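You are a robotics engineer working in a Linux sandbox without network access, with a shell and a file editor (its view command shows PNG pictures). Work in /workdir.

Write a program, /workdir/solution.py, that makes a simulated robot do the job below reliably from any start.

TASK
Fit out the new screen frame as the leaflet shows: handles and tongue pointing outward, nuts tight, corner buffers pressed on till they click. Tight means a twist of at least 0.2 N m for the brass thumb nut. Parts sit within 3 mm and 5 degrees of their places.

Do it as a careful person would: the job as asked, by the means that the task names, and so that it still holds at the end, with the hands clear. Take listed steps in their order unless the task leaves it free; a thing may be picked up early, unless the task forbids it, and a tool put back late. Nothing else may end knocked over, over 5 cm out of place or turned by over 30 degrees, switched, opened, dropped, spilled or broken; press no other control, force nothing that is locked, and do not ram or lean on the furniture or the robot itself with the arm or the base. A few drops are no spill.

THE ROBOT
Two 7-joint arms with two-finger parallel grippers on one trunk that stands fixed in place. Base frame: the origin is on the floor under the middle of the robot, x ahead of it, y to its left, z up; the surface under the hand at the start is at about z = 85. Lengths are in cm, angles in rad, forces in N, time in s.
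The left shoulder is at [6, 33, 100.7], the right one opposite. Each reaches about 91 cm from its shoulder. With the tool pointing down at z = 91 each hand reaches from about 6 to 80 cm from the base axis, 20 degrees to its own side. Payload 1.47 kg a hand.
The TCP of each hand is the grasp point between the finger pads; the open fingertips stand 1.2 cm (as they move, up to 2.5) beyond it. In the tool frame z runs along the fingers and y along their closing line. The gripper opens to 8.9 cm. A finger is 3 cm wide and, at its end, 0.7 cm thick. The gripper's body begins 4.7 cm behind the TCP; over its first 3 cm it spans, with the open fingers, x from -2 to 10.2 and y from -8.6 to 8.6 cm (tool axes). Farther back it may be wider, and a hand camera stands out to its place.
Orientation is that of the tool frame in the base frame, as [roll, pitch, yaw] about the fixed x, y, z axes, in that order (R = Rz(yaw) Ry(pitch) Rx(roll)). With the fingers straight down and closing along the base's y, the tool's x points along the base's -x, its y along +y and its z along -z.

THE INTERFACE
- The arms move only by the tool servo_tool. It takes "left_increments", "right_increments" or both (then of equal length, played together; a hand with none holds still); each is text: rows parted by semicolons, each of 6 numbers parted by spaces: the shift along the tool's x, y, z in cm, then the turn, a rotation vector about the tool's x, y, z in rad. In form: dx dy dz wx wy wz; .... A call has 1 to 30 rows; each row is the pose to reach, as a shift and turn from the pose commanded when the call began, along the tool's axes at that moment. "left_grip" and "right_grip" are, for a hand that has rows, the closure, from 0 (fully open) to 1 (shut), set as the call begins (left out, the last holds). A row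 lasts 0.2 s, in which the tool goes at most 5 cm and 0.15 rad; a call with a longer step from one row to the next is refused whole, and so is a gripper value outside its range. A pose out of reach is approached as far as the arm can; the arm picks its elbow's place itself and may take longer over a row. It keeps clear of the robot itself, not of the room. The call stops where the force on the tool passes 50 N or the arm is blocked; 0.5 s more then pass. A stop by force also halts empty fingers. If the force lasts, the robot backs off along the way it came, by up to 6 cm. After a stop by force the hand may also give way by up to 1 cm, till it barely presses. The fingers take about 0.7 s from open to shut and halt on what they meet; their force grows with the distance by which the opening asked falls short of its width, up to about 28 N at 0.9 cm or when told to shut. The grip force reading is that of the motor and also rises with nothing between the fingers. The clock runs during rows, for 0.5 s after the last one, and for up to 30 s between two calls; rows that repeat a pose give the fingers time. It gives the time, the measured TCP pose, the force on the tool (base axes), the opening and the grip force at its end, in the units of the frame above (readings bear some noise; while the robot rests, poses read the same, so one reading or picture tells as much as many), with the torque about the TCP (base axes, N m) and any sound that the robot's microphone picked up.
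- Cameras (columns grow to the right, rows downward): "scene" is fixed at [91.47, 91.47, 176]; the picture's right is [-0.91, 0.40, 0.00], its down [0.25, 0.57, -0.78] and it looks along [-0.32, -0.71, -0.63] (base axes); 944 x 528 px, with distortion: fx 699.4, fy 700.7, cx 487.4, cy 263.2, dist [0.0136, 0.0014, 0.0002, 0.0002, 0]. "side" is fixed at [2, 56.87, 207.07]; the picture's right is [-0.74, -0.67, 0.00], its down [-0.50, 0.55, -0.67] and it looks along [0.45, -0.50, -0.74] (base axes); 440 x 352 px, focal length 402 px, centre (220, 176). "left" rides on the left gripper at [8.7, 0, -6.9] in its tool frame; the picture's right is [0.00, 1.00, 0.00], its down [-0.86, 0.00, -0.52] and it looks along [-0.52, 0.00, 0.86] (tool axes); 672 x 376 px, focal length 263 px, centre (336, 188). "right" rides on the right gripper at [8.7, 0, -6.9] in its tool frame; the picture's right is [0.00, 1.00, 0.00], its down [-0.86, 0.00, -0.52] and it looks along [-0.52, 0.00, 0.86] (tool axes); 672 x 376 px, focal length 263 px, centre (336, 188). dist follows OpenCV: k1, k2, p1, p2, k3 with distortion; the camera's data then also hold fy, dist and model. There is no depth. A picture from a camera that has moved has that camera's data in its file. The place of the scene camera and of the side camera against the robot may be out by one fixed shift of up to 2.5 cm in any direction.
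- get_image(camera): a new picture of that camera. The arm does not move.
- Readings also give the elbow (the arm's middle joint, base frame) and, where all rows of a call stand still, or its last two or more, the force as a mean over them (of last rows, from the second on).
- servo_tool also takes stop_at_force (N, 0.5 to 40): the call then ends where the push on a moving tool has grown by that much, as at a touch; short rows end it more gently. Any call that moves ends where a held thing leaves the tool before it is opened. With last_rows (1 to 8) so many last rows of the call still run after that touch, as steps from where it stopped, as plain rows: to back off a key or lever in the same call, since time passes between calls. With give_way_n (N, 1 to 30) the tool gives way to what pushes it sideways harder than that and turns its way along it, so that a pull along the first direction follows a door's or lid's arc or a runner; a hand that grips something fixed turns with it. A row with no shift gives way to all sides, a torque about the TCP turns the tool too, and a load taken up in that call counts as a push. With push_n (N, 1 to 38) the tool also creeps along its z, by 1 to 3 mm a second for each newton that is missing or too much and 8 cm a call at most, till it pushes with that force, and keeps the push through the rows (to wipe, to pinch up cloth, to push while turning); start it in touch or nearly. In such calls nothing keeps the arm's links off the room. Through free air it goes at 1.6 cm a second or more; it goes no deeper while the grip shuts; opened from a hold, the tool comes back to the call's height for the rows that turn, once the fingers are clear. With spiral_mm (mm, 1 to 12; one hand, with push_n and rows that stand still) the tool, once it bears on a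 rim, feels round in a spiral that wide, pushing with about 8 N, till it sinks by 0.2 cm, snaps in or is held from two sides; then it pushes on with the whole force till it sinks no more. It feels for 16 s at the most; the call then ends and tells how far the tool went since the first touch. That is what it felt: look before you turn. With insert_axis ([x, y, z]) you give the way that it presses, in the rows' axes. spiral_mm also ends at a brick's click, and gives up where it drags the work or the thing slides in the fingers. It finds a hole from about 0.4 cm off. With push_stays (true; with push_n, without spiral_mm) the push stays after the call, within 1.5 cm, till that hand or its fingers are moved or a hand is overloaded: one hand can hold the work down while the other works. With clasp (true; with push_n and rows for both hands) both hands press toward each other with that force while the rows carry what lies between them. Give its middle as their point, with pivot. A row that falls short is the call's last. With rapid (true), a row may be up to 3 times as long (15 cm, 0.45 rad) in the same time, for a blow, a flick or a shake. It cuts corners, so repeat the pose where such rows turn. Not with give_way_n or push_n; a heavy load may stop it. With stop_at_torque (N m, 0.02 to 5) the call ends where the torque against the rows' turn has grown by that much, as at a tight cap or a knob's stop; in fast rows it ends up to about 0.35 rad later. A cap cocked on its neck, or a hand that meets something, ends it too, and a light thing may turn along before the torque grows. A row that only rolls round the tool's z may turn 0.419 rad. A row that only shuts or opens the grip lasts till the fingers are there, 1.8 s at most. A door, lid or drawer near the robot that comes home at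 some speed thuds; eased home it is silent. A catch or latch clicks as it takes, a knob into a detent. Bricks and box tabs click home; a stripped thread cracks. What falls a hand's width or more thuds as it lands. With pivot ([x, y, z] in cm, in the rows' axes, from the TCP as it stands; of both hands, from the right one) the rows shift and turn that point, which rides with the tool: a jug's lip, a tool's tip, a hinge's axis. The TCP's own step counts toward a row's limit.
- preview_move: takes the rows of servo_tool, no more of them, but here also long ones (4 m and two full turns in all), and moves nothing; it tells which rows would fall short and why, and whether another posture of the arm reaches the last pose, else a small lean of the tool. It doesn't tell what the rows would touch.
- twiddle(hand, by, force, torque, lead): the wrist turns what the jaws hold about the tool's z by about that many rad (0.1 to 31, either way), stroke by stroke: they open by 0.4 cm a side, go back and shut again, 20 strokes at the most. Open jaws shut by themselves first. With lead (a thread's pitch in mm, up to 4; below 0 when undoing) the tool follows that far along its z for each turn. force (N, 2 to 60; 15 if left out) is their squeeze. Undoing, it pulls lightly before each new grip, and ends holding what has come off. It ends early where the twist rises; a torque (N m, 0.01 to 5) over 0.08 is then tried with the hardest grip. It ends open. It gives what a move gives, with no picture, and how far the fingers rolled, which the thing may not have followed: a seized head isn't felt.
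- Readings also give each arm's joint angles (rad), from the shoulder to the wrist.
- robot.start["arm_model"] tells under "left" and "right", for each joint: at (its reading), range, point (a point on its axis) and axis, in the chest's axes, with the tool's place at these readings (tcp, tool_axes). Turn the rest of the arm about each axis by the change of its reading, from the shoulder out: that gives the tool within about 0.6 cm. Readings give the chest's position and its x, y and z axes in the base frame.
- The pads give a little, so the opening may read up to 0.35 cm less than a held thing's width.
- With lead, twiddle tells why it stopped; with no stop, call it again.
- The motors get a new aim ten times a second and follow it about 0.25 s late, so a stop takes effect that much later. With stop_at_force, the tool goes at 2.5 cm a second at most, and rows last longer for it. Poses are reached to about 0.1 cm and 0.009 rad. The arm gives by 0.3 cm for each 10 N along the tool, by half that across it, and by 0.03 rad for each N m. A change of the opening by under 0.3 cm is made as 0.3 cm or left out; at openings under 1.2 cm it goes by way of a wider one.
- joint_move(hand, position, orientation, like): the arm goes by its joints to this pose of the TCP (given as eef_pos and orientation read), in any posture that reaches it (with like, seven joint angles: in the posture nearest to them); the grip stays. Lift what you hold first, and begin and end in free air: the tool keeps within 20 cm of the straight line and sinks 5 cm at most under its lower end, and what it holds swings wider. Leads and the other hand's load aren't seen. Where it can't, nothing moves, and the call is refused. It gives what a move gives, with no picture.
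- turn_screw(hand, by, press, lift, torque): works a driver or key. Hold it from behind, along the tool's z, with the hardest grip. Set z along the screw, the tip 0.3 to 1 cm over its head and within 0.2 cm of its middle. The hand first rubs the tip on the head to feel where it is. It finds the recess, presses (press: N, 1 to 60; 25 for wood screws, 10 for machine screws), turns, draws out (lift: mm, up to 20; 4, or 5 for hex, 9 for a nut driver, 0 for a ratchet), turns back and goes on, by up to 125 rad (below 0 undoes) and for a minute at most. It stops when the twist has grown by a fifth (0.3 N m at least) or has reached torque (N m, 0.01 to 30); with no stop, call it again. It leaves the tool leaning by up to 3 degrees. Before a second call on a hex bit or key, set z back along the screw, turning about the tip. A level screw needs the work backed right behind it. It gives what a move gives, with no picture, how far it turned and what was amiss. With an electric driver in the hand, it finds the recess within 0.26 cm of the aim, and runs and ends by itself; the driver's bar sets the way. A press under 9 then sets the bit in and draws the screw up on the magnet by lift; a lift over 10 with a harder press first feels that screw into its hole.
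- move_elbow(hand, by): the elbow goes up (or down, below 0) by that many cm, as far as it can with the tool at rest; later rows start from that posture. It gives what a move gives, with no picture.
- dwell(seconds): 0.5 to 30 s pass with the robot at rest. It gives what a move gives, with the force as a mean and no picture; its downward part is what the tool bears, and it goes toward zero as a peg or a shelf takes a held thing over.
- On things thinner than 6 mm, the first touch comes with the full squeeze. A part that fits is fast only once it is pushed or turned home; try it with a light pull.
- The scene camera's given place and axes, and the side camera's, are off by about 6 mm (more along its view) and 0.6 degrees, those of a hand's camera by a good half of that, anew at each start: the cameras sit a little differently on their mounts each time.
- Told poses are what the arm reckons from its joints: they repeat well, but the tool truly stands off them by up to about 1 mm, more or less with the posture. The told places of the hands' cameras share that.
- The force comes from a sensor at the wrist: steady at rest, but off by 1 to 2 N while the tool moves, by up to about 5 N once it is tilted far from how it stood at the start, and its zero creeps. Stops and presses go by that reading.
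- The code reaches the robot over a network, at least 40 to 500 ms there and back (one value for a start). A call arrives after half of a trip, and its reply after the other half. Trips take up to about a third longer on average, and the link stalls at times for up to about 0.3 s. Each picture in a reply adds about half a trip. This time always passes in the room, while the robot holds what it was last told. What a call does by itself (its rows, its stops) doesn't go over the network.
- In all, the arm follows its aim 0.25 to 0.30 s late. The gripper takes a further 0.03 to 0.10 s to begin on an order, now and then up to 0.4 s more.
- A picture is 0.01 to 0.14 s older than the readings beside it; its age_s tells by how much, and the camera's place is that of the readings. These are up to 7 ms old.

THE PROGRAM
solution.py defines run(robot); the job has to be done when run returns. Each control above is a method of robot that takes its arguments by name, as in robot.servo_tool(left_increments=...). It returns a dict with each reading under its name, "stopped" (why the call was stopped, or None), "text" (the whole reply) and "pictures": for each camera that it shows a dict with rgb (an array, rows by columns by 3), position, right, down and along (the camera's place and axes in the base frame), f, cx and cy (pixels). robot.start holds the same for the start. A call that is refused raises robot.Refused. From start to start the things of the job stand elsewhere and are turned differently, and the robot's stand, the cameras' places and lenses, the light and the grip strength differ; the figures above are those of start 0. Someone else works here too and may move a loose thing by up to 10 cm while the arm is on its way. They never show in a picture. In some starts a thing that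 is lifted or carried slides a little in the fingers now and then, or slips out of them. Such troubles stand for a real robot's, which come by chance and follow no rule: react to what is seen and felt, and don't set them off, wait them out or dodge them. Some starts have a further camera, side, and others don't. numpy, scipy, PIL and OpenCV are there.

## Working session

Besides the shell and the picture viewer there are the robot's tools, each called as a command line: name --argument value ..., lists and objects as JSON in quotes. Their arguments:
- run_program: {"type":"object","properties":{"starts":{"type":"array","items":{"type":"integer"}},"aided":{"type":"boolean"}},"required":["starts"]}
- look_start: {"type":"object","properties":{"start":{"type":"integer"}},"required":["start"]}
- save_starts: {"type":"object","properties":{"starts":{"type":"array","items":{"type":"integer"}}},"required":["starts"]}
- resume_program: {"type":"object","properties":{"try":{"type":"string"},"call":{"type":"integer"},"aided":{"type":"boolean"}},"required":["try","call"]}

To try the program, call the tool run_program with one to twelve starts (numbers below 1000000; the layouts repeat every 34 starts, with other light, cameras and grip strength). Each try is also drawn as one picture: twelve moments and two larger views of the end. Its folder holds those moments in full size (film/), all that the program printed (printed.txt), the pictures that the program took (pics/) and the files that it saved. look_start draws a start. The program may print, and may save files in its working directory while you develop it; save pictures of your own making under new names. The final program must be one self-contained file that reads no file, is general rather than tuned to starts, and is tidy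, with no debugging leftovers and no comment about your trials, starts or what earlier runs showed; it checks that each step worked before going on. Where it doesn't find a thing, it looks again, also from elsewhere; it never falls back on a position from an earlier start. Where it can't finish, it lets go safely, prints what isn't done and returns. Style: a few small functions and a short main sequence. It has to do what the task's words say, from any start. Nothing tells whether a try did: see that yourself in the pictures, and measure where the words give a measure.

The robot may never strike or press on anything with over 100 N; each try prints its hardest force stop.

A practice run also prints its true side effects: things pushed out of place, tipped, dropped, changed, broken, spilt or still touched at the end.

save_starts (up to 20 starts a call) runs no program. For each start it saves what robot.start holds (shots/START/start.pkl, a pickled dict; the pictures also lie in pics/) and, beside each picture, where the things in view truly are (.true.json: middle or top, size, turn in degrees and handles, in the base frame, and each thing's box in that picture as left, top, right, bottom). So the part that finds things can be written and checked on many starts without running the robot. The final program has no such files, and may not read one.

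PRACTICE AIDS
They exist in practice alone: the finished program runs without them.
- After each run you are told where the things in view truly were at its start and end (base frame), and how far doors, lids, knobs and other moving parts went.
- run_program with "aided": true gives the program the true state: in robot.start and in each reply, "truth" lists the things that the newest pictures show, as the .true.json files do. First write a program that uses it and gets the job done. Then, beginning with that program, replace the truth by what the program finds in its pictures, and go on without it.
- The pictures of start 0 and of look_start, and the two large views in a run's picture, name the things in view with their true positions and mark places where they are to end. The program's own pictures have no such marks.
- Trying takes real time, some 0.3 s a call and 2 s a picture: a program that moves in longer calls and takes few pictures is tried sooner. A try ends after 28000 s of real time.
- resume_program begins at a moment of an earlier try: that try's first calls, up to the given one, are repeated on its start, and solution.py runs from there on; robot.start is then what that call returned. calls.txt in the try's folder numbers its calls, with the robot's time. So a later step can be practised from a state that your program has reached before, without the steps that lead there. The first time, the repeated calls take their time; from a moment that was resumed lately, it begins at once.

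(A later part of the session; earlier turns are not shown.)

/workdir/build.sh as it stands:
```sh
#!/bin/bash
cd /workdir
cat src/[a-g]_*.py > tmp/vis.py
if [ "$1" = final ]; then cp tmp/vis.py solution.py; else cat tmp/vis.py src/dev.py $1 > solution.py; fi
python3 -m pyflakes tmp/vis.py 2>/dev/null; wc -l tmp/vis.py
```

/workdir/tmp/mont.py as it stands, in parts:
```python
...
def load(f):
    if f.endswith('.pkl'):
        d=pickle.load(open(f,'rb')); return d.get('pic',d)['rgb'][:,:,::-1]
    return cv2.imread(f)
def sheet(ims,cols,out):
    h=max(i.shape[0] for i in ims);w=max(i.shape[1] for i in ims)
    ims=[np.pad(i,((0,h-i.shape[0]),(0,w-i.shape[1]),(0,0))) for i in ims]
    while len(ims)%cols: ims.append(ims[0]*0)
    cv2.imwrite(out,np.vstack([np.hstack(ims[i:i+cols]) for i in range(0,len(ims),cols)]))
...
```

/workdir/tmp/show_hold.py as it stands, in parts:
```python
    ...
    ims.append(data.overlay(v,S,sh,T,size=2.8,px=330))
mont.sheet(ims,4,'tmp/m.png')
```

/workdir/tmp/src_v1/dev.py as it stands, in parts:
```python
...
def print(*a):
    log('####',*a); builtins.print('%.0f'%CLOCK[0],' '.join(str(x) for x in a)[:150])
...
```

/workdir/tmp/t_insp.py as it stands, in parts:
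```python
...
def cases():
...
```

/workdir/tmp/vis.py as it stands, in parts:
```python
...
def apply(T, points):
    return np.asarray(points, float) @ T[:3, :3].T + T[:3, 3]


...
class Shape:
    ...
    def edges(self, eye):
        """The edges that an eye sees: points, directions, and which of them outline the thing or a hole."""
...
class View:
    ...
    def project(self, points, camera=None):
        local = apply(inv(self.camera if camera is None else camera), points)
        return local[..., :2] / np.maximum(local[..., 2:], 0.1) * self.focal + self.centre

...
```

```bash
cd /workdir; cat src/e_*.py src/f_*.py
```

```text
# ---------------------------------------------------------------- moving

class Setback(Exception):
    """A step did not work out."""


def expect(condition, trouble):
    if not condition:
        raise Setback(trouble)


class Arm:
    """One arm: its readings, the pose last commanded (aim), its camera's mount and its idea of the frame."""

    def __init__(self, robot, side):
        self.robot, self.side = robot, side
        self.shoulder = np.add(robot.start["arm_model"][side]["point"][0], robot.start["chest position"])
        self.mount, self.frame, self.parked = np.eye(4), None, False
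        self.load = None  # the part that it carries, in the tool's axes
        self.clicked = False
        self.read(robot.start)

    def read(self, reply, aim=None):
        self.stopped, self.clicked = reply["stopped"], self.clicked or "snap" in reply.get("heard", "")
        self.width, self.force = reply[self.side + "_grip_width"], np.array(reply[self.side + "_wrist_force"])
        turn = Rotation.from_euler("xyz", reply[self.side + "_orientation"]).as_rotvec()
        self.tool = pose(reply[self.side + "_eef_pos"], turn)
        self.aim = self.tool if aim is None or self.stopped else aim

    def servo(self, rows, opening=None, **options):
        options[self.side + "_increments"] = ";".join(" ".join(f"{v:.4f}" for v in row) for row in rows)
        if opening is not None:
            options[self.side + "_grip"] = float(np.clip(1 - opening / 8.9, 0, 1))
        aim = None if "push_n" in options else self.aim @ pose(rows[-1][:3], rows[-1][3:])
        self.read(self.robot.servo_tool(**options), aim)
        self.parked = False

    def grip(self, opening):
        self.servo([np.zeros(6)], opening)

    def push(self, force, rows, **options):
        """Bear straight down with this force."""
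        self.servo([np.zeros(6)] * rows, push_n=force, insert_axis=(-self.tool[2, :3]).tolist(), **options)

    def bearing(self, T):
        return np.arctan2(T[1, 3] - self.shoulder[1], T[0, 3] - self.shoulder[0])

    def split(self, T):
        """A tool pose as place, lean and the camera's heading, which stays within half a turn of straight outward."""
        axis = np.cross([0, 0, -1], T[:3, 2])
        lean = axis * tilt(T) / max(norm(axis), 1e-9)
        outward = self.bearing(T)
        return np.r_[T[:3, 3], lean, outward + wrap(heading(pose(turn=-lean) @ T) - outward)]

    def twist(self, T):
        """How far the wrist is rolled from its middle at a tool pose."""
        return self.split(T)[6] - self.bearing(T)

    def stretch(self, T):
        """The distance from shoulder to wrist that a tool pose needs."""
        wrist = T[:3, 3] - 24.7 * T[:3, 2] - self.shoulder
        along = wrist @ T[:3, 2]
        return np.hypot(np.sqrt(wrist @ wrist - along ** 2) - 7.6, along)

    def line(self, A, B, step):
        a, b = self.split(A), self.split(B)
        count = int(max(norm(b[:3] - a[:3]) / step, (norm(b[3:6] - a[3:6]) + abs(b[6] - a[6])) / 0.14)) + 1
        return [pose(s[:3], s[3:6]) @ flat(yaw=s[6]) @ DOWN for s in np.linspace(a, b, count + 1)[1:]]

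    def move(self, *targets, opening=None, step=3.5, **options):
        """Go through the targets along straight lines, till something stops the arm."""
        path = [self.aim]
        for target in targets:
            path += self.line(path[-1], target, step)
        for first in range(1, len(path), 21):
            self.servo([vector(inv(self.aim) @ T) for T in path[first:first + 21]], opening, **options)
            if self.stopped:
                break

    def go(self, *targets, **options):
        """A move through free air, which nothing should stop."""
        self.move(*targets, **options)
        expect(not self.stopped, self.stopped)

    def roll(self, angle, about, sink=0, **options):
        """Roll round an axis that runs along the fingers through a point in the tool's axes."""
        self.servo([np.r_[about - apply(flat(z=-share * sink, yaw=share * angle), about), 0, 0, share * angle]
                    for share in np.linspace(0, 1, int(abs(angle) / 0.41) + 2)[1:]], **options)

    def park(self):
        out = np.sign(self.shoulder[1])
        T = flat(40, out * 40, TABLE_Z + 26, out * 0.2) @ DOWN
        if self.tool[2, 3] < TABLE_Z + 20:
            self.move(self.aim @ flat(z=-3), T)
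        angles = Rotation.from_matrix(T[:3, :3]).as_euler("xyz")
        self.read(self.robot.joint_move(hand=self.side, position=T[:3, 3].tolist(), orientation=angles.tolist(),
                                        like=[-0.2, 0, 0, 1.6, 0, 1.4, 0]), T)
        self.parked = True

    def look(self):
        """Come to rest and take a picture."""
        self.read(self.robot.dwell(seconds=0.5))
        return View(self.robot.get_image(camera=self.side)["pictures"][self.side], self.mount, self.tool, self.width)

    def look_at(self, point, distance, lean=0.5, roll=0, aside=0):
        """Point the shut fingers at a place from this far off and take a picture."""
        T = flat(*point)
        T = T @ flat(yaw=self.bearing(T) + aside) @ pose(turn=(0, -lean, 0)) @ flat(yaw=roll - aside)
        self.go(T @ DOWN @ flat(z=-distance), opening=0)
        return self.look()

    def above(self, T):
        """A part's pose raised to the height at which parts are carried."""
        return lifted(T, self.frame[2, 3] + CARRY - T[2, 3])


# ---------------------------------------------------------------- finding and planning

Way = namedtuple("Way", "cost arm grip start end")


class Bench:
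    """The two arms, and what is known of the frame and of the loose and the fitted parts."""

    def __init__(self, robot):
        self.arms = [Arm(robot, "left"), Arm(robot, "right")]
        self.arm, self.loose, self.fitted = self.arms[0], [], []

    def use(self, arm):
        """Make an arm the working one and park the other."""
        for other in self.arms:
            if other is not arm and not other.parked:
                other.park()
        self.arm = arm
        return arm

    def nearest(self, point):
        return self.use(min(self.arms, key=lambda arm: norm(arm.shoulder - point)))

    def find_frame(self):
        for arm in self.arms:
            arm.park()
        for lean, x, y in product((0.5, 0.3), (64, 48, 76), (2, -14, 18, -32, 34)):
            point = (x, y, TABLE_Z)
            frame = spot_frame(self.nearest(point).look_at(point, 16, lean))
            if frame is not None and all(self.calibrate(self.use(arm), frame) for arm in self.arms):
                return
        raise Setback("the frame is not to be seen")

    def calibrate(self, arm, frame):
        """Measure the frame, and how the arm's camera sits on its mount, from four sides."""
        views = [arm.look_at(frame[:3, 3], *stance)
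                 for stance in ((12, 0.55, 0, 0), (12, 0.45, 2, 1), (10, 0.2, 0, 0), (12, 0.45, -2, -1))]
        arm.mount, arm.frame, good_views = solve_mount(views, frame)
        return good_views >= 3

    def missing(self, shape):
        return (sum(seat.shape is shape for seat in SEATS.values())
                - sum(part.shape is shape for part in self.loose + self.fitted))

    def search(self):
        """Look from one place after another till no part is missing."""
        near = sorted(VANTAGES[:2], key=lambda place: norm(apply(self.arm.frame, place) - self.arm.tool[:3, 3]))
        for place in near + VANTAGES[2:]:
            wanted = [shape for shape in (HANDLE, TONGUE, NUT, BUFFER) if self.missing(shape)]
            if not wanted:
                return
            point = apply(self.arm.frame, place)
            view = self.nearest(point).look_at(point, 21)
            for shape in wanted:
                seats = [self.arm.frame @ seat.pose for seat in SEATS.values() if seat.shape is shape]
                for guess in seats + colour_peaks(view, shape, lifted(self.arm.frame, BOARD))[:8]:
                    play = 1, 0.5 if guess[2, 3] < point[2] else 0.05
                    T = locate(view, shape, [guess], play) if self.missing(shape) else None
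                    if T is not None and self.gaps(apply(T, [(0, 0, shape.height - 0.3)])).min() > 0:
                        self.loose.append(Thing(shape, T))

    def gaps(self, points, but=None):
        """The least room between these points and each known thing."""
        things = [Thing(FRAME, self.arm.frame)] + self.loose + self.fitted
        return np.array([shape.gap(apply(inv(T), points)).min() for shape, T in things if T is not but])

    def stance(self, arm, shape, grip, T):
        """The easiest way for an arm to have this grip on a part at T: its cost and the part's pose, spun if round."""
        hand = np.vstack([finger(shape.opening, 1), finger(shape.opening, -1), GRIPPER_BODY])
        best = np.inf, T
        for spin in np.arange(24 if shape.round else 1) * np.pi / 12:
            spun = T @ flat(yaw=spin)
            stretch, twist = arm.stretch(arm.above(spun) @ grip), arm.twist(spun @ grip)
            cost = 0.3 * max(0, stretch - 58) + 0.3 * twist ** 2 + 2 * tilt(grip)
            if stretch < 64.3 and abs(twist) < 2.95 and cost < best[0]:
                gaps = self.gaps(apply(spun @ grip, hand), but=T)
                cost += 6 * np.maximum(0.8 - gaps, 0).sum() + 30 * (gaps.min() < 0.05)
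                best = min(best, (cost, spun), key=lambda stance: stance[0])
        return best

    def stances(self, shape, T, upright=False):
        return [(arm, grip, *self.stance(arm, shape, grip, T)) if tilt(grip) < 0.01 or not upright
                else (arm, grip, np.inf, T) for arm in self.arms for grip in shape.grips]

    def free_spots(self, shape):
        """Poses on the board at which a part can be put down."""
        spots = [self.arm.frame @ flat(x, y, BOARD, quarter * np.pi / 2)
                 for x, y in SPOTS for quarter in range(1 if shape.round else 4)]
        return [T for T in spots if self.gaps(apply(T, shape.rims[:, :3] * [1, 1, 0])).min() > 1.5]

    def plan(self, shape, seat):
        """The easiest way for a loose part to its seat or, where there is none, to a spot from which there is one."""
        parts = [part.pose for part in self.loose if part.shape is shape]
        expect(parts, f"no loose {shape.name} is to be seen")
        starts = [self.stances(shape, T) for T in [T for T in parts if apart(T, seat) < 0.5] or parts]
        end = self.stances(shape, seat, upright=shape is NUT)
        way = easiest(starts, end)
        if way.cost > 30:
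            for spot in self.free_spots(shape):
                via = self.stances(shape, spot)
                there = easiest(starts, via)
                way = min(way, there._replace(cost=there.cost + easiest([via], end).cost + 8), key=lambda w: w.cost)
        expect(way.cost < np.inf, f"no {shape.name} is within reach")
        return way


def easiest(starts, end):
    """The easiest way, with one arm and one grip, from any of the starts to the end."""
    return min((Way(first + last, arm, grip, A, B) for start in starts
                for (arm, grip, first, A), (_, _, last, B) in zip(start, end)), key=lambda way: way.cost)
```

```bash
cd /workdir; cat src/g_*.py src/dev.py
```

```text
# ---------------------------------------------------------------- the steps

def grasp(bench, shape, way):
    """Look closely at a loose part, lower the fingers round it, make sure that it is still there, and grip it."""
    arm = bench.use(way.arm)
    bench.loose = [part for part in bench.loose if apart(part.pose, way.start) > 0.01]
    arm.go(arm.above(way.start) @ way.grip, opening=shape.opening)
    T = settle(arm.look(), shape, way.start, arm.frame)
    expect(T is not None, f"the {shape.name} is no longer there")
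    arm.move(arm.above(T) @ way.grip, T @ way.grip, step=0.5, stop_at_force=5)
    expect(abs(arm.tool - T @ way.grip)[2, 3] < 0.3, "the fingers met something")
    seen = locate(arm.look(), shape, [T], (1, 0.005))
    expect(seen is not None and apart(seen, T) < 0.4, f"the {shape.name} has moved")
    arm.grip(0)
    seen = locate(arm.look(), shape, [T], (1, 0.005))
    expect(seen is not None and abs(arm.width - shape.span) < 0.4, f"the {shape.name} is not in the grip")
    arm.load, arm.clicked = Thing(shape, inv(arm.tool) @ seen), False


def carry(arm, T):
    """Lift the load and bring it over pose T."""
    grip = inv(arm.load.pose)
    arm.go(arm.above(arm.aim @ arm.load.pose) @ grip, step=1.5)
    arm.go(arm.above(T) @ grip)


def release(arm, opening):
    """Open the fingers and raise them clear of everything."""
    arm.load = None
    arm.grip(opening)
    arm.move(lifted(arm.aim, max(0, arm.frame[2, 3] + CARRY + 3.5 - arm.aim[2, 3])), step=1.5)


def put_down(bench, spot):
    arm, (shape, hold) = bench.arm, bench.arm.load
    carry(arm, spot)
    arm.move(lifted(spot, -0.6) @ inv(hold), step=0.4, stop_at_force=4)
    bench.loose.append(Thing(shape, spot))
    release(arm, shape.opening)


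def align(arm, seat):
    """See the load and the frame in one picture. Gives the tool pose at which the load is home on its seat."""
    view, (shape, hold) = arm.look(), arm.load
    slid = [lifted(arm.tool @ hold, -down) for down in (0, 0.4, 0.8, 1.2)]
    part = locate(view, shape, slid, (0.005 if shape.round else 0.3, 0.5))
    expect(part is not None, f"the {shape.name} has shifted in the fingers")
    arm.load = Thing(shape, inv(arm.tool) @ part)
    home = refit_frame(view, arm.frame) @ seat
    return (pose(home[:3, 3] - part[:3, 3]) if shape.round else home @ inv(part)) @ arm.tool


def lower(arm, home):
    """Lower the load till it touches. While it stays too high, push it on, and then feel round for the hole."""
    within = {NUT: STUD_TOP - PLATE_TOP + 0.3, BUFFER: 0.5}.get(arm.load.shape, 0.3)
    arm.go(lifted(home, arm.aim[2, 3] - home[2, 3] - 0.5))
    arm.move(lifted(home, -0.3), step=0.25, stop_at_force=4 if arm.load.shape is NUT else 7)
    for options in ({"rows": 10, "give_way_n": 2}, {"rows": 2, "spiral_mm": 3}):
        if arm.tool[2, 3] - home[2, 3] > within:
            arm.push(10, **options)
            arm.push(1.5, 8, give_way_n=1.5)
    expect(arm.tool[2, 3] - home[2, 3] < within, f"the {arm.load.shape.name} does not go on")


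def screw_nut(arm):
    """Start the nut on its stud, run it down in long strokes and tighten it."""
    axis = arm.load.pose[:3, 3] * [1, 0, 0]
    slid = arm.load.pose[2, 3] - NUT.grips[0][2, 3]
    for _ in range(14):
        angle = 2.3 + arm.twist(arm.aim)
        arm.roll(angle, axis, sink=0.1 * angle / (2 * np.pi), stop_at_torque=0.1)
        if arm.stopped:
            break
        if arm.load:
            rest, force = arm.aim, arm.force
            arm.move(lifted(rest, 0.3))
            expect(force[2] - arm.force[2] > 1.8, "the nut has not caught the thread")
            arm.load = None
            arm.move(rest)
        arm.grip(3.8)
        arm.roll(-4.6, axis, sink=slid)
        arm.grip(0)
        slid = 0
    arm.load = None
    arm.grip(3.8)
    arm.roll(arm.twist(arm.aim) - 0.8, axis)
    arm.read(arm.robot.twiddle(hand=arm.side, by=6.3, lead=1, torque=0.28))
    expect("torque" in (arm.stopped or ""), "the nut is not tight")


def press_buffer(arm):
    """Press the buffer harder and harder till it clicks, then ease off."""
    arm.load = None
    for force in (12, 18, 24, 30, 36):
        if not arm.clicked:
            arm.push(force, 7, give_way_n=2)
    arm.push(1.5, 12, give_way_n=1.5)


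def fit_part(bench, seat, way):
    """Bring the load onto its seat, fasten it, let go and check by sight that it sits there."""
    arm, shape = bench.arm, seat.shape
    on_already = shape.round and apart(way.start, way.end) < 0.5
    if not on_already:
        carry(arm, way.end)
        lower(arm, align(arm, seat.pose))
    if shape is NUT:
        screw_nut(arm)
    if shape is BUFFER:
        press_buffer(arm)
        expect(arm.clicked or on_already, "the buffer has not clicked")
    release(arm, shape.opening)
    view = arm.look()
    home = refit_frame(view, arm.frame) @ seat.pose
    T = locate(view, shape, [home], (0.3, 0.1))
    expect(T is not None and norm(T[:3, 3] - home[:3, 3]) < 0.4, f"the {shape.name} is not on its seat")
    bench.fitted.append(Thing(shape, home))


def free_hand(bench):
    """Put down what the hand still carries, or else open it and raise it."""
    arm = bench.arm
    if arm.load and arm.width > 1:
        shape, grip = arm.load.shape, inv(arm.load.pose)
        stances = [bench.stance(arm, shape, grip, spot) for spot in bench.free_spots(shape)]
        expect(stances, "there is no room on the board")
        put_down(bench, min(stances, key=lambda stance: stance[0])[1])
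    elif arm.tool[2, 3] < TABLE_Z - TABLE + CARRY + 3:
        release(arm, min(arm.width + 1, 8.9))
    arm.load = None


def install(bench, seat):
    """Fetch a part, by way of a free spot if need be, and fit it. Starts over after a setback."""
    for _ in range(8):
        try:
            free_hand(bench)
            bench.search()
            home = bench.arm.frame @ seat.pose
            way = bench.plan(seat.shape, home)
            grasp(bench, seat.shape, way)
            if apart(way.end, home) < 0.01:
                return fit_part(bench, seat, way)
            put_down(bench, way.end)
        except (Setback, bench.arm.robot.Refused) as trouble:
            print("Trying again:", trouble)
    raise Setback(f"the {seat.shape.name} could not be fitted")


def run(robot):
    bench, to_do = Bench(robot), list(SEATS)
    try:
        bench.find_frame()
        while to_do:
            install(bench, SEATS[to_do[0]])
            del to_do[0]
        print("The frame is fitted out.")
    except (Setback, robot.Refused) as trouble:
        print(f"Stopped: {trouble}. Not done: {', '.join(to_do)}.")
        with suppress(Setback, robot.Refused):
            free_hand(bench)
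    bench.use(None)


# ======== development hooks
import pickle, time, sys, builtins, traceback
np.set_printoptions(precision=3, suppress=True, linewidth=200)
_N=[0]; CLOCK=[0]; _LOG=open('log.txt','w',buffering=1)
def log(*a): builtins.print(*a,file=_LOG)
def print(*a):
    log('####',*a); builtins.print('%.0f'%CLOCK[0],' '.join(str(x) for x in a)[:150])
def _chain(n=3,skip=2):
    f=sys._getframe(skip); names=[]
    while f and len(names)<n:
        if f.f_code.co_name not in ('servo','move','go','<listcomp>','<genexpr>'): names.append(f.f_code.co_name)
        f=f.f_back
    return names
def _look(self):
    r0=self.robot.dwell(seconds=0.5); _read(self,r0)
    if r0.get('heard') or r0.get('stopped'): log('   dwell',r0.get('heard'),r0.get('stopped'))
    rep=self.robot.get_image(camera=self.side); pic=dict(rep['pictures'][self.side]); _N[0]+=1
    name='v%03d_%s_%s'%(_N[0],self.side[0],_chain(1)[0])
    pickle.dump(dict(pic=pic,mount=self.mount,tool=self.tool,w=self.width,frame=self.frame,truth=rep.get('truth'),side=self.side,t=CLOCK[0],load=self.load and (self.load.shape.name,self.load.pose)),open(name+'.pkl','wb'))
    log('   [%s]'%name); v=View(pic,self.mount,self.tool,self.width); v.truth=rep.get('truth'); v.caller=_chain(1)[0]
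    return v
Arm.look=_look
_read=Arm.read
def read(self,reply,aim=None):
    _read(self,reply,aim); CLOCK[0]=reply['time_s']; q=reply[self.side+'_joint angles']
    e=vector(self.tool@inv(aim))[3:] if aim is not None else np.zeros(3)
    extra={k:v for k,v in reply.items() if not k.startswith(('stopped','left_','right_','chest')) and k not in ('text','pictures','truth','time_s','arm_model') and 'allow' not in k}
    log('%6.1f %s %-24s p %s e %s r %.3f f %s mz %.2f w %.2f q3 %.1f q7 %.1f %s %s'%(reply['time_s'],self.side[0],'<'.join(_chain(2)),self.tool[:3,3].round(2),(self.tool[:3,3]-aim[:3,3]).round(2) if aim is not None else '',norm(e),self.force,reply[self.side+'_moment'][2],self.width,q[2],q[6],(self.stopped or '')[:110],str(extra)[:200] if extra else ''))
Arm.read=read
_locate=locate
def locate(view,shape,guesses,play):
    T=_locate(view,shape,guesses,play); guess=guesses[0]
    if T is not None:
        tr=''
        if isinstance(getattr(view,'truth',None),list):
            c=[t for t in view.truth if shape.name in t['name'] and 'centre' in t]
            if c: t=min(c,key=lambda t:norm(np.array(t['centre'])-T[:3,3])); tr='truth %s yaw %s tilt %s'%(t['centre'],t.get('yaw'),t.get('tilt'))
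        log('      locate',shape.name,'q %.2f'%quality(view,shape,T),T[:3,3].round(2),'d',(T[:3,3]-guess[:3,3]).round(2),vector(inv(guess)@T)[3:],tr)
    elif view.caller!='look_at': log('      locate',shape.name,'NONE q %.2f'%quality(view,shape,fit(view,shape,guess,play)),guess[:3,3].round(2))
    return T
_refit=refit_frame
def refit_frame(view,frame):
    T=_refit(view,frame); log('      frame',len(pair_dots(view,frame)[0]),vector(T)[[0,1,2,5]],'d',vector(inv(frame)@T)[[0,1,2,5]]); return T
_solve=solve_mount
def solve_mount(views,frame):
    r=_solve(views,frame); log('      mount',vector(r[0]),vector(r[1]),r[2]); return r
_plan=Bench.plan
def plan(self,shape,seat):
    t=time.process_time(); w=_plan(self,shape,seat)
    log('== plan',shape.name,w.arm.side,'cost %.1f lean %.0f'%(w.cost,np.degrees(tilt(w.grip))),w.start[:3,3].round(1),'tw %.1f'%w.arm.twist(w.start@w.grip),'->',w.end[:3,3].round(1),'tw %.1f'%w.arm.twist(w.end@w.grip),'cpu %.1f'%(time.process_time()-t)); return w
Bench.plan=plan
_run=run
def run(robot):
    try: _run(robot)
    except Exception: log(traceback.format_exc()); raise
```

```bash
cd /workdir; cat tmp/src_v1/d_parts.py; diff tmp/src_v1/b_things.py src/b_things.py; cat tmp/t_insp.py; cat tmp/x_insp.py; cat tmp/x_drop.py; cat tmp/mk_insp.py; nproc; ls runs | tail -40
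```

```text
def likeness(view, shape):
    """How much each pixel has the part's colour, from 0 to 1."""
    red, green, blue = cv2.split(view.rgb + 1)
    high, low = view.rgb.max(2) + 1, view.rgb.min(2) + 1
    tests = {HANDLE: [(low / high - 0.8) / 0.08, (low - 70) / 40],
             TONGUE: [(0.74 - green / red) / 0.07, (blue / green - 0.5) / 0.1],
             NUT: [np.maximum((0.66 - blue / green) / 0.1, (green - 220) / 20), (green / red - 0.58) / 0.07],
             BUFFER: [(100 - high) / 20, (low / high - 0.68) / 0.1]}[shape]
    return np.clip(np.minimum(*tests), 0, 1) * view.open


def colour_peaks(view, shape, level):
    """Poses on the plane z = 0 of level at which the picture has the part's colour and form, the best first."""
    cell = 0.25
    grid = np.stack(np.meshgrid(np.arange(-28, 15, cell), np.arange(-46, 46, cell), [0]), -1)[:, :, 0]
    colour = likeness(view, shape)
    plan = np.min([sample(colour, view.project(apply(lifted(level, z), grid)))
                   for z in [shape.height] + [0.2] * shape.round], 0)
    patch = np.stack(np.meshgrid(*[np.arange(-8, 8.1, cell)] * 2, [0]), -1)[:, :, 0]
    yaws, scores = np.arange(1 if shape.round else 36) * np.pi / 18, []
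    for yaw in yaws:
        gap = shape.gap(apply(flat(z=-9, yaw=-yaw), patch))
        inside, around = gap < 0, (gap > 0.3) & (gap < 1)
        scores.append(cv2.filter2D(plan, -1, inside / inside.sum() - around / around.sum()))
    best, turned = np.max(scores, 0), yaws[np.argmax(scores, 0)]
    peaks = (best > 0.35) & (best == cv2.dilate(best, np.ones((11, 11))))
    return [level @ flat(*grid[peaks][i], turned[peaks][i]) for i in np.argsort(-best[peaks])]


def match_edges(view, shape, T, reach):
    """Seek the part's edges within reach of where pose T puts them.

    Gives the edge points, their normals in the picture, the pixels found, how far off these lie (inf where
    no edge shows) and which points are on an outline.
    """
    points, directions, outline = shape.edges(apply(inv(T), view.camera[:3, 3]))
    pixels = view.project(apply(T, points))
    along = view.project(apply(T, points + 0.1 * directions)) - pixels
    normals = along[:, ::-1] * [1, -1] / norm(along, axis=1, keepdims=True).clip(1e-6)
    reach = max(1.5, reach * view.focal / max(5, apply(inv(view.camera), T[:3, 3])[2]))
    steps = np.arange(-reach - 1, reach + 1.1, 0.25)
    profile = sample(view.tone, pixels[:, None] + steps[:, None] * normals[:, None])
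    slope = norm(profile[:, 6:] - profile[:, :-6], axis=2)
    crest = (slope[:, 1:-1] >= slope[:, 2:]) & (slope[:, 1:-1] > slope[:, :-2]) & (slope[:, 1:-1] > 0.45)
    merit = crest * np.sqrt(slope[:, 1:-1]) * np.exp(-(steps[4:-4] / reach) ** 2)
    offsets = steps[4:-4][merit.argmax(1)]
    shown = sample(view.open, pixels[:, None] + 2 * np.array([[-1], [1]]) * normals[:, None]).min(1) > 0.99
    found = pixels + offsets[:, None] * normals
    return [a[shown] for a in (points, normals, found, np.where(merit.max(1) > 0, abs(offsets), np.inf), outline)]


def quality(view, shape, T):
    """The share of a part's outline that the picture shows at pose T; zero if its top has another colour."""
    *_, off, outline = match_edges(view, shape, T, 0)
    rims = shape.rims[shape.rims[:, 6] == 0]
    top = view.project(apply(T, [np.c_[rims[:, :2] - 0.4 * rims[:, 4:6], rims[:, 3]]]))
    if (sample(likeness(view, shape), top) > 0.3).sum() <= 0.65 * sample(view.open, top).sum():
        return 0
    return (off[outline] <= 1.1).sum() / max(outline.sum(), 25 if shape.round else 70)


def fit(view, shape, guess, play):
    """Fit a part's edges to the picture near a guess, which may be out by play: sideways and in height."""
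    spread = np.array([play[0], *play] + ([0.01] * 3 if shape.round else [play[1] / 4, play[1] / 4, 0.2]))
    x = np.zeros(6)
    for reach in (0.5, 0.3, 0.2, 0.12, 0.07):
        points, normals, found, off, _ = match_edges(view, shape, guess @ pose(x[:3], x[3:]), reach)
        if np.isfinite(off).sum() < 12:
            return guess

        def errors(x):
            miss = ((view.project(apply(guess @ pose(x[:3], x[3:]), points)) - found) * normals).sum(1)
            miss = miss[np.isfinite(off)] / (0.5 + 4 * reach)
            return np.r_[np.sign(miss) * np.sqrt(np.log1p(miss ** 2)), x / spread]

        x = least_squares(errors, x, x_scale=spread, max_nfev=12).x
    return guess @ pose(x[:3], x[3:])


def locate(view, shape, guesses, play):
    """The pose of the part that matches the picture best near one of the guesses, or None."""
    best, to_beat = None, 0.75 if shape.round else 0.6
    for guess in guesses:
        T = fit(view, shape, guess, play)
        match = quality(view, shape, T)
        if match > to_beat:
            best, to_beat = T, match
        if match > 0.85:
            break
    return best


def around(T):
    return [T @ flat(x, y) for x, y in product((0, -0.6, 0.6), repeat=2)]


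def settle(view, shape, guess, frame):
    """Locate a part at rest. If it lies level, it is put at the height of the surface that bears it."""
    T = locate(view, shape, around(guess), (1, 0.5))
    if T is None or tilt(T) > 0.07:
        return T
    levels = frame[2, 3] + np.array([TABLE, BOARD, FRAME_TOP, PLATE_TOP] + [STRIPS] * (not shape.round))
    level = levels[abs(levels - T[2, 3]).argmin()]
    if abs(level - T[2, 3]) > 0.6:
        return T
    return fit(view, shape, flat(*view.ground(view.project([T[:3, 3]]), level)[0], heading(T)), (1, 0.005))
26c26
<     """A thing made of upright blocks (x, y, half length, half width, bottom, top); if round, of one cylinder."""
---
>     """A thing made of upright blocks (x, y, half length, half width, bottom, top), or if round, of cylinders."""
37,38c37,38
<         self.radius, self.bottom, self.height = self.blocks[0][2] * self.round, *self.blocks[0][4:]
<         self.blocks, self.opening = np.array(self.blocks), min(self.span + 1.6, 8.9)
---
>         self.blocks = np.array(self.blocks)
>         self.height, self.opening = self.blocks[0, 5], min(self.span + 1.6, 8.9)
41,44c41,45
<         """How far points in its own axes lie beside or above it; below zero inside."""
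<         out = abs(points[..., None, :2] - self.blocks[:, :2]) - self.blocks[:, 2:4] + self.radius
<         beside = norm(np.maximum(out, 0), axis=-1) + np.minimum(out.max(-1), 0) - self.radius
<         return np.maximum(beside, points[..., 2:] - self.blocks[:, 5]).min(-1)
---
>         """How far points in its own axes lie outside it; below zero inside."""
>         radius, z = self.blocks[:, 2] * self.round, points[..., 2:]
>         out = abs(points[..., None, :2] - self.blocks[:, :2]) - self.blocks[:, 2:4] + radius[:, None]
>         beside = norm(np.maximum(out, 0), axis=-1) + np.minimum(out.max(-1), 0) - radius
>         return np.maximum(beside, np.maximum(z - self.blocks[:, 5], self.blocks[:, 4] - z)).min(-1)
49,58c50,64
<         ring = np.exp(np.arange(36) * np.pi / 18 * 1j)
<         rows = [(self.bore * n.real, y + self.bore * n.imag, self.bottom, self.height, -n.real, -n.imag, 1)
<                 for y in self.holes for n in ring[::2]]
<         if self.round:
<             return np.array(rows + [(self.radius * n.real, self.radius * n.imag, self.bottom, self.height,
<                                      n.real, n.imag, 0) for n in ring])
<         for (x, y, long, wide, *heights), side in product(self.blocks, (1, -1)):
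<             rows += [(x + side * long, y + t, *heights, side, 0, 0) for t in np.arange(0.3 - wide, wide - 0.2, 0.5)]
<             rows += [(x + t, y + side * wide, *heights, 0, side, 0) for t in np.arange(0.3 - long, long - 0.2, 0.5)]
<         return np.array([r for r in rows if r[6] or self.gap(np.array([r[0] + r[4], r[1] + r[5], -9])) > 0.9])
---
>         ring, rows = np.exp(np.arange(36) * np.pi / 18 * 1j), []
>         for x, y, long, wide, *heights in self.blocks:
>             if self.round:
>                 rows += [(long * n.real, long * n.imag, *heights, n.real, n.imag, 0) for n in ring]
>             for side in () if self.round else (1, -1):
>                 rows += [(x + side * long, y + t, *heights, side, 0, 0) for t in np.arange(0.3 - wide, wide - 0.2, 0.5)]
>                 rows += [(x + t, y + side * wide, *heights, 0, side, 0) for t in np.arange(0.3 - long, long - 0.2, 0.5)]
>         rows = [r for r in rows if self.gap(np.array([r[0] + r[4], r[1] + r[5], r[2] + 0.1])) > 0.4]
>         return np.array(rows + [(self.bore * n.real, y + self.bore * n.imag, 0, self.height, -n.real, -n.imag, 1)
>                                 for y in self.holes for n in ring[::2]])
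> 
>     def extent(self, T):
>         """The heights of its lowest and its highest point at pose T."""
>         heights = apply(T, np.r_[self.rims[:, [0, 1, 2]], self.rims[:, [0, 1, 3]]])[:, 2]
>         return heights.min(), heights.max()
68,72c74,79
<             found.append(np.c_[points, np.cross(outward, [0, 0, 1]), face != wall][face | wall])
<         if self.round and norm(eye[:2]) > 3 * self.radius:
<             angles = np.arctan2(eye[1], eye[0]) + np.arccos(self.radius / norm(eye[:2])) * np.array([1, -1])
<             found.append([(self.radius * np.cos(a), self.radius * np.sin(a), z, 0, 0, 1, 1)
<                           for a in angles for z in np.arange(self.bottom + 0.4, self.height - 0.3, 0.4)])
---
>             found.append(np.c_[points, np.cross(outward, [0, 0, 1]), face != wall, hole][face | wall])
>         if self.round and norm(eye[:2]) > 4:
>             radius, _, bottom, top = self.blocks[0, 2:]
>             angles = np.arctan2(eye[1], eye[0]) + np.arccos(radius / norm(eye[:2])) * np.array([1, -1])
>             found.append([(radius * np.cos(a), radius * np.sin(a), z, 0, 0, 1, 1, 0)
>                           for a in angles for z in np.arange(bottom + 0.2, top - 0.1, 0.3)])
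74c81,89
<         return found[:, :3], found[:, 3:6], found[:, 6] > 0
---
>         ray = (eye - found[:, :3]) / norm(eye - found[:, :3], axis=1, keepdims=True)
>         solid = self.gap(found[:, :3] + np.array([0.4, 0.8, 1.4, -0.4, -0.8, -1.4])[:, None, None] * ray) < -0.04
>         seen = ~solid[:3].any(0)
>         outline = (found[:, 6] > 0) & ~solid[3:].any(0) | (found[:, 7] > 0)
>         return found[seen, :3], found[seen, 3:6], outline[seen]
> 
>     def tool(self, ground, lean):
>         """The tool pose that grips it on a pose on the ground, leaning back by this much."""
>         return ground @ flat(z=self.tips + 1.5 * abs(np.sin(lean))) @ tipped(-lean) @ DOWN @ flat(z=-fingertip(self.span))
81,82c96
<         return [flat(z=self.tips + 1.5 * abs(np.sin(lean)), yaw=turn) @ pose(turn=(0, -lean, 0)) @ DOWN
<                 @ flat(z=-fingertip(self.span)) for lean in leans for turn in turns]
---
>         return [self.tool(flat(yaw=turn), lean) for lean in leans for turn in turns]
88c102,103
< NUT = Shape("nut", [(0, 0, 1.34, 1.34, 0.55, 1.58)], round=True, holes=(0,), bore=0.27, span=2.6, tips=0.4)
---
> NUT = Shape("nut", [(0, 0, 1.34, 1.34, 0.55, 1.58), (0, 0, 0.9, 0.9, 0, 0.55)], round=True, holes=(0,), bore=0.27,
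>             span=2.6, tips=0.4)
import sys,glob,pickle,time,re; sys.path.insert(0,'tmp')
import vis as S, data, mont, numpy as np, cv2
from multiprocessing import Pool
np.set_printoptions(precision=2,suppress=True,linewidth=200)
MID={S.HANDLE:(2,0,0.6),S.TONGUE:(2.2,0,0.6),S.NUT:(0,0,0.8),S.BUFFER:(0,0,1.6)}
def cases():
    for d in sorted(glob.glob('runs/02[3-6]_*')):
        cal={}
        for f in sorted(glob.glob('runs/022_'+d.split('_')[1]+'/v*.pkl'))[-25:]:
            p=pickle.load(open(f,'rb')); cal[p['side']]=(p['mount'],p['frame'])
        cur=None
        for l in open(d+'/log.txt'):
            m=re.match(r'ITEM \[(.*)\]',l)
            if m:
                if cur: yield cur
                cur=(np.array(m.group(1).split(),float),[],cal)
            m=re.match(r'\s+\[(v\w+)\]',l)
            if m: cur[1].append(d+'/'+m.group(1)+'.pkl')
        yield cur
def load(case):
    c,fs,cal=case; vs=[]
    for f in fs:
        p=pickle.load(open(f,'rb')); v=S.View(p['pic'],cal[p['side']][0],p['tool'],p['w']); v.raw=p['pic']['rgb']; v.frame=cal[p['side']][1]; v.truth=p['truth']; vs.append(v)
    ts=[t for v in vs for t in v.truth if 'centre' in t]
    t=min(ts,key=lambda t:np.linalg.norm(np.array(t['centre'])-c))
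    sh=[s for s in MID if s.name in t['name']]
    return c,vs,t,sh and sh[0]
def job(case):
    c,vs,t,sh=load(case)
    if not sh or np.linalg.norm(np.array(t['centre'])-c)>0.5: return 'hidden %s'%c,None
    t0=time.time()
    if hasattr(S,'examine'): T=S.examine(vs,sh,c,vs[0].frame); gs=[]
    else:
        gs=[T for v in vs for g in S.sightings(v,sh,v.frame) for T in g if np.linalg.norm(T[:2,3]-c[:2])<(2.5 if sh.round else 4.5)]
        T=S.locate(vs,sh,gs,(1,1,0.15),0.3)
    s='%s %-6s %s tilt %3d n %d %.0fs'%(case[1][0][5:16],sh.name,c,t['tilt'],len(gs),time.time()-t0)
    if T is not None: s+=' -> %3.0f d %s q %s'%(np.degrees(S.tilt(T)),S.apply(T,MID[sh])-t['centre'],np.array([S.quality(v,sh,T) for v in vs]))
    return s,T
if __name__=='__main__':
    cs=list(cases())
    with Pool(2) as p: res=p.map(job,cs,1)
    pickle.dump(res,open('tmp/res_insp.pkl','wb'))
    for s,T in sorted(res,key=lambda r:r[0][12:18]): print(s)

ITEMS={34: [(67.0, -19.0, 87.0), (57.6, -14.4, 87.4), (64.0, -14.3, 87.0), (66.8, -13.8, 89.0), (70.1, -3.4, 88.0), (54.5, 1.0, 87.0), (67.2, 17.3, 88.5), (59.5, 25.5, 87.4)], 38: [(67.3, -17.0, 88.2), (57.3, -14.8, 87.4), (70.9, -14.8, 87.4), (67.5, -14.4, 87.0), (67.7, -7.7, 89.2), (56.7, -4.6, 89.4), (59.7, -3.3, 89.4), (76.0, 10.8, 90.2), (69.0, 18.4, 88.5), (59.9, 29.5, 87.4)], 41: [(46.5, -35.3, 86.2), (71.9, -16.7, 87.4), (67.1, -14.3, 87.0), (63.9, -6.5, 88.7), (62.8, -4.5, 87.2), (70.5, -2.5, 88.0), (55.1, 0.0, 87.0), (68.8, 18.3, 88.5), (57.8, 23.2, 87.4)], 42: [(55.9, -26.7, 87.4), (67.6, -16.3, 88.0), (74.3, -15.0, 87.4), (69.9, -13.2, 87.4), (66.1, -11.6, 90.2), (64.3, -6.6, 87.2), (55.0, 1.2, 87.0)], 44: [(67.0, -19.0, 87.0), (70.3, -18.5, 87.4), (31.9, -15.9, 86.2), (63.9, -15.1, 87.0), (67.1, -2.3, 87.0), (53.4, 4.2, 87.0), (70.6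, 7.8, 89.2), (67.3, 16.9, 88.5)]}
def run(robot):
    robot.start.setdefault('arm_model',{'left':{'point':[[6,33,0]]},'right':{'point':[[6,-33,0]]}})
    robot.start.setdefault('chest position',[0,0,100.7])
    key={413:34,536:38,571:41,451:42,425:44}
    s=key[min(key,key=lambda k:abs(k-robot.start['time_s']))]
    bench=Bench(robot)
    for c in ITEMS[s][::-1]:
        c=np.array(c); arm=bench.nearest(c)
        lean=np.clip((norm(c[:2]-arm.shoulder[:2])-62)/25,0,0.6)
        log('ITEM',c,lean)
        for roll in sorted((-2.4,-0.8,0.8,2.4),reverse=bool(arm.twist(arm.aim)>0)):
            try:
                T=flat(*c); T=T@flat(yaw=arm.bearing(T))@tipped(-lean)@flat(yaw=roll)@DOWN@flat(z=-9)
                arm.go(T,opening=0); arm.look()
            except Setback as e: log('x',e)
        arm.move(lifted(arm.aim,3))

def run(robot):
    try: _exp(robot)
    except Exception: log(traceback.format_exc()); raise
def _exp(robot):
    rng=np.random.default_rng(int(abs(robot.start['left_eef_pos'][0])*1000))
    bench=Bench(robot); bench.find_frame(); bench.search()
    order=[s for s in SEATS.values()][::-1]
    drops=[]
    for seat in order:
        try:
            free_hand(bench)
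            home=bench.arm.frame@seat.pose
            way=bench.plan(seat.shape,home)
            grasp(bench,seat.shape,way); arm=way.arm
            A,B=arm.above(way.start),arm.above(way.end)
            path=[A@way.grip]+arm.line(A@way.grip,B@way.grip,0.5)
            k=int(len(path)*rng.uniform(0.35,1.0)); T=path[min(k,len(path)-1)]
            forced=seat.shape.round and rng.random()<0.5
            if forced:
                part=T@inv(way.grip); part=flat(*part[:3,3]); part[0,3]=min(part[0,3],68)
                T=part@flat(yaw=arm.bearing(part)+rng.uniform(-0.6,0.6))@pose(turn=(0,-min(1.0,tilt(way.grip)+rng.uniform(0.6,1.0)),0))@DOWN@flat(z=-3.2)
            arm.go(A@way.grip,step=1.5); arm.go(T)
            arm.load=None; arm.grip(min(8.9,seat.shape.opening+1)); arm.go(lifted(arm.aim,5))
            v=arm.look(); p=(T@inv(way.grip))[:3,3]
            c=[t for t in v.truth if seat.shape.name in t['name']]
            t=min(c,key=lambda t:norm(np.array(t['centre'][:2])-p[:2])) if c else None
            log('DROP',seat.shape.name,'forced' if forced else 'natural',p.round(1),t and (t['centre'],t['yaw'],t['tilt']))
        except Setback as e: print('x',e)
    free_hand(bench)
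    seen={}
    for place in VANTAGES:
        point=apply(bench.arm.frame,place); v=bench.nearest(point).look_at(point,21)
        for t in v.truth:
            if any(n in t['name'] for n in ('handle','tongue','nut','buffer')) and 'centre' in t: seen[tuple(t['centre'])]=t
    for c,t in sorted(seen.items(),key=lambda kv:kv[0][1]):
        log('FINAL',t['name'],c,t['yaw'],t['tilt'])
        if t['tilt']>4 and c[2]>84:
            arm=bench.nearest(np.array(c))
            for st in ((13,0.5,0,0),(12,0.45,1.6,0.9),(12,0.45,-1.6,-0.9)):
                try: arm.look_at(np.array(c),*st)
                except Setback as e: log('x',e)
import re,glob
items={}
for s in (34,38,41,42,44):
    L=[]
    for l in open('runs/022_start%d/log.txt'%s):
        m=re.match(r'FINAL (.*) \((.*)\) (\S+) (\S+)',l)
        if m:
            c=eval(m.group(2))
            if int(m.group(4))>4 or abs(c[2]-87)>0.9 or 'nut' in m.group(1): L.append(c)
    items[s]=L
    print(s,len(L),[l for l in open('runs/022_start%d/calls.txt'%s)][-2].strip())
src='''
ITEMS=%r
def run(robot):
    robot.start.setdefault('arm_model',{'left':{'point':[[6,33,0]]},'right':{'point':[[6,-33,0]]}})
    robot.start.setdefault('chest position',[0,0,100.7])
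    key={413:34,536:38,571:41,451:42,425:44}
    s=key[min(key,key=lambda k:abs(k-robot.start['time_s']))]
    bench=Bench(robot)
    for c in ITEMS[s][::-1]:
        c=np.array(c); arm=bench.nearest(c)
        lean=np.clip((norm(c[:2]-arm.shoulder[:2])-62)/25,0,0.6)
        log('ITEM',c,lean)
        for roll in sorted((-2.4,-0.8,0.8,2.4),reverse=bool(arm.twist(arm.aim)>0)):
            try:
                T=flat(*c); T=T@flat(yaw=arm.bearing(T))@tipped(-lean)@flat(yaw=roll)@DOWN@flat(z=-9)
                arm.go(T,opening=0); arm.look()
            except Setback as e: log('x',e)
        arm.move(lifted(arm.aim,3))
'''%items
open('tmp/x_insp.py','w').write(src)
2
016_start20
016_start21
016_start22
016_start23
017_start12
017_start13
017_start14
018_start13
019_start14
019_start24
019_start25
019_start26
019_start27
019_start28
019_start29
019_start30
019_start31
019_start32
020_start14
021_start34
021_start35
021_start36
021_start37
021_start38
021_start39
021_start40
021_start41
021_start42
021_start43
021_start44
021_start45
022_start34
022_start38
022_start41
022_start42
022_start44
023_start41
024_start42
025_start38
026_start44
```

```bash
cd /workdir; ./build.sh >/dev/null; cat tmp/mont.py | head -30; python3 - <<'E'
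import pickle
res=pickle.load(open('tmp/res_insp.pkl','rb'))
for i,(s,T) in enumerate(res):
    if 'nut' in s: print(i,s)
E
```

```text
import sys,pickle,cv2,numpy as np
def load(f):
    if f.endswith('.pkl'):
        d=pickle.load(open(f,'rb')); return d.get('pic',d)['rgb'][:,:,::-1]
    return cv2.imread(f)
def sheet(ims,cols,out):
    h=max(i.shape[0] for i in ims);w=max(i.shape[1] for i in ims)
    ims=[np.pad(i,((0,h-i.shape[0]),(0,w-i.shape[1]),(0,0))) for i in ims]
    while len(ims)%cols: ims.append(ims[0]*0)
    cv2.imwrite(out,np.vstack([np.hstack(ims[i:i+cols]) for i in range(0,len(ims),cols)]))
if __name__=='__main__':
    out,cols,sc=sys.argv[1],int(sys.argv[2]),float(sys.argv[3])
    ims=[]
    for f in sys.argv[4:]:
        im=cv2.resize(load(f),None,fx=sc,fy=sc,interpolation=cv2.INTER_CUBIC if sc>1 else cv2.INTER_AREA)
        cv2.putText(im,'/'.join(f.split('/')[-2:])[4:-4],(3,14),0,0.5,(0,255,255),1)
        ims.append(im)
    sheet(ims,cols,out)
2 023_start41 nut    [55.1  0.  87. ] tilt   0 n 556 2s ->   2 d [0.07 0.07 0.06] q [0.96 0.93 0.75 0.93]
4 023_start41 nut    [62.8 -4.5 87.2] tilt 180 n 519 2s ->  91 d [0.15 0.1  0.39] q [0.72 0.73 0.58 0.34]
6 023_start41 nut    [ 67.1 -14.3  87. ] tilt   0 n 508 2s ->   1 d [0.1  0.07 0.06] q [0.96 0.86 0.95 0.95]
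9 024_start42 nut    [55.   1.2 87. ] tilt   0 n 511 2s ->  31 d [0.08 0.1  0.53] q [0.63 0.42 0.5  0.5 ]
10 024_start42 nut    [64.3 -6.6 87.2] tilt 180 n 502 2s ->   1 d [-0.03 -0.   -0.41] q [0.71 0.67 0.66 0.66]
12 024_start42 nut    [ 69.9 -13.2  87.4] tilt  90 n 39 1s
19 025_start38 nut    [59.7 -3.3 89.4] tilt   0 n 530 2s ->  34 d [ 0.17 -0.04  0.21] q [0.71 0.65 0.48 0.69]
20 025_start38 nut    [56.7 -4.6 89.4] tilt   0 n 506 2s ->  37 d [-0.04  0.17  0.29] q [0.59 0.73 0.56 0.43]
22 025_start38 nut    [ 67.5 -14.4  87. ] tilt   0 n 380 1s ->  57 d [-0.22  0.08  0.17] q [0.61 0.   0.58 0.69]
28 026_start44 nut    [53.4  4.2 87. ] tilt   0 n 512 2s ->   2 d [-0.    0.02  0.02] q [0.95 0.93 0.96 0.93]
30 026_start44 nut    [ 63.9 -15.1  87. ] tilt   0 n 530 2s ->   2 d [-0.05 -0.11  0.11] q [0.96 0.96 0.92 0.96]
33 026_start44 nut    [ 67. -19.  87.] tilt   0 n 508 2s ->   2 d [-0.04 -0.1  -0.01] q [0.97 0.88 0.94 0.93]
```

```bash
cd /workdir; cat > tmp/show_insp.py <<'E'
import sys; sys.path.insert(0,'tmp')
from t_insp import *
res=pickle.load(open('tmp/res_insp.pkl','rb')); cs=list(cases()); ims=[]
for i in map(int,sys.argv[1:]):
    c,vs,t,sh=load(cs[i]); T=res[i][1]
    for v in vs:
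        p=v.project([c])[0].round().astype(int); R=50 if sh.round else 120; k=150/(2*R)*1.3
        im=np.pad(v.raw,((R,R),(R,R),(0,0)))[p[1]:p[1]+2*R,p[0]:p[0]+2*R,::-1]
        im=cv2.resize(im,None,fx=k,fy=k,interpolation=cv2.INTER_CUBIC); im2=im.copy()
        if T is not None:
            pts,_,o=sh.edges(S.apply(S.inv(T),v.camera[:3,3]))
            for q,oo in zip((v.project(S.apply(T,pts))-p+R+0.5)*k,o): cv2.circle(im2,tuple(q.astype(int).tolist()),1,(0,0,255) if oo else (255,0,255),-1)
        cv2.putText(im,str(i),(3,14),0,0.5,(0,255,0),1)
        ims+=[im,im2]
mont.sheet(ims,8,'tmp/m.png')
E
python3 tmp/show_insp.py 4 9 10 12 19 22
```

```text
(no output)
```

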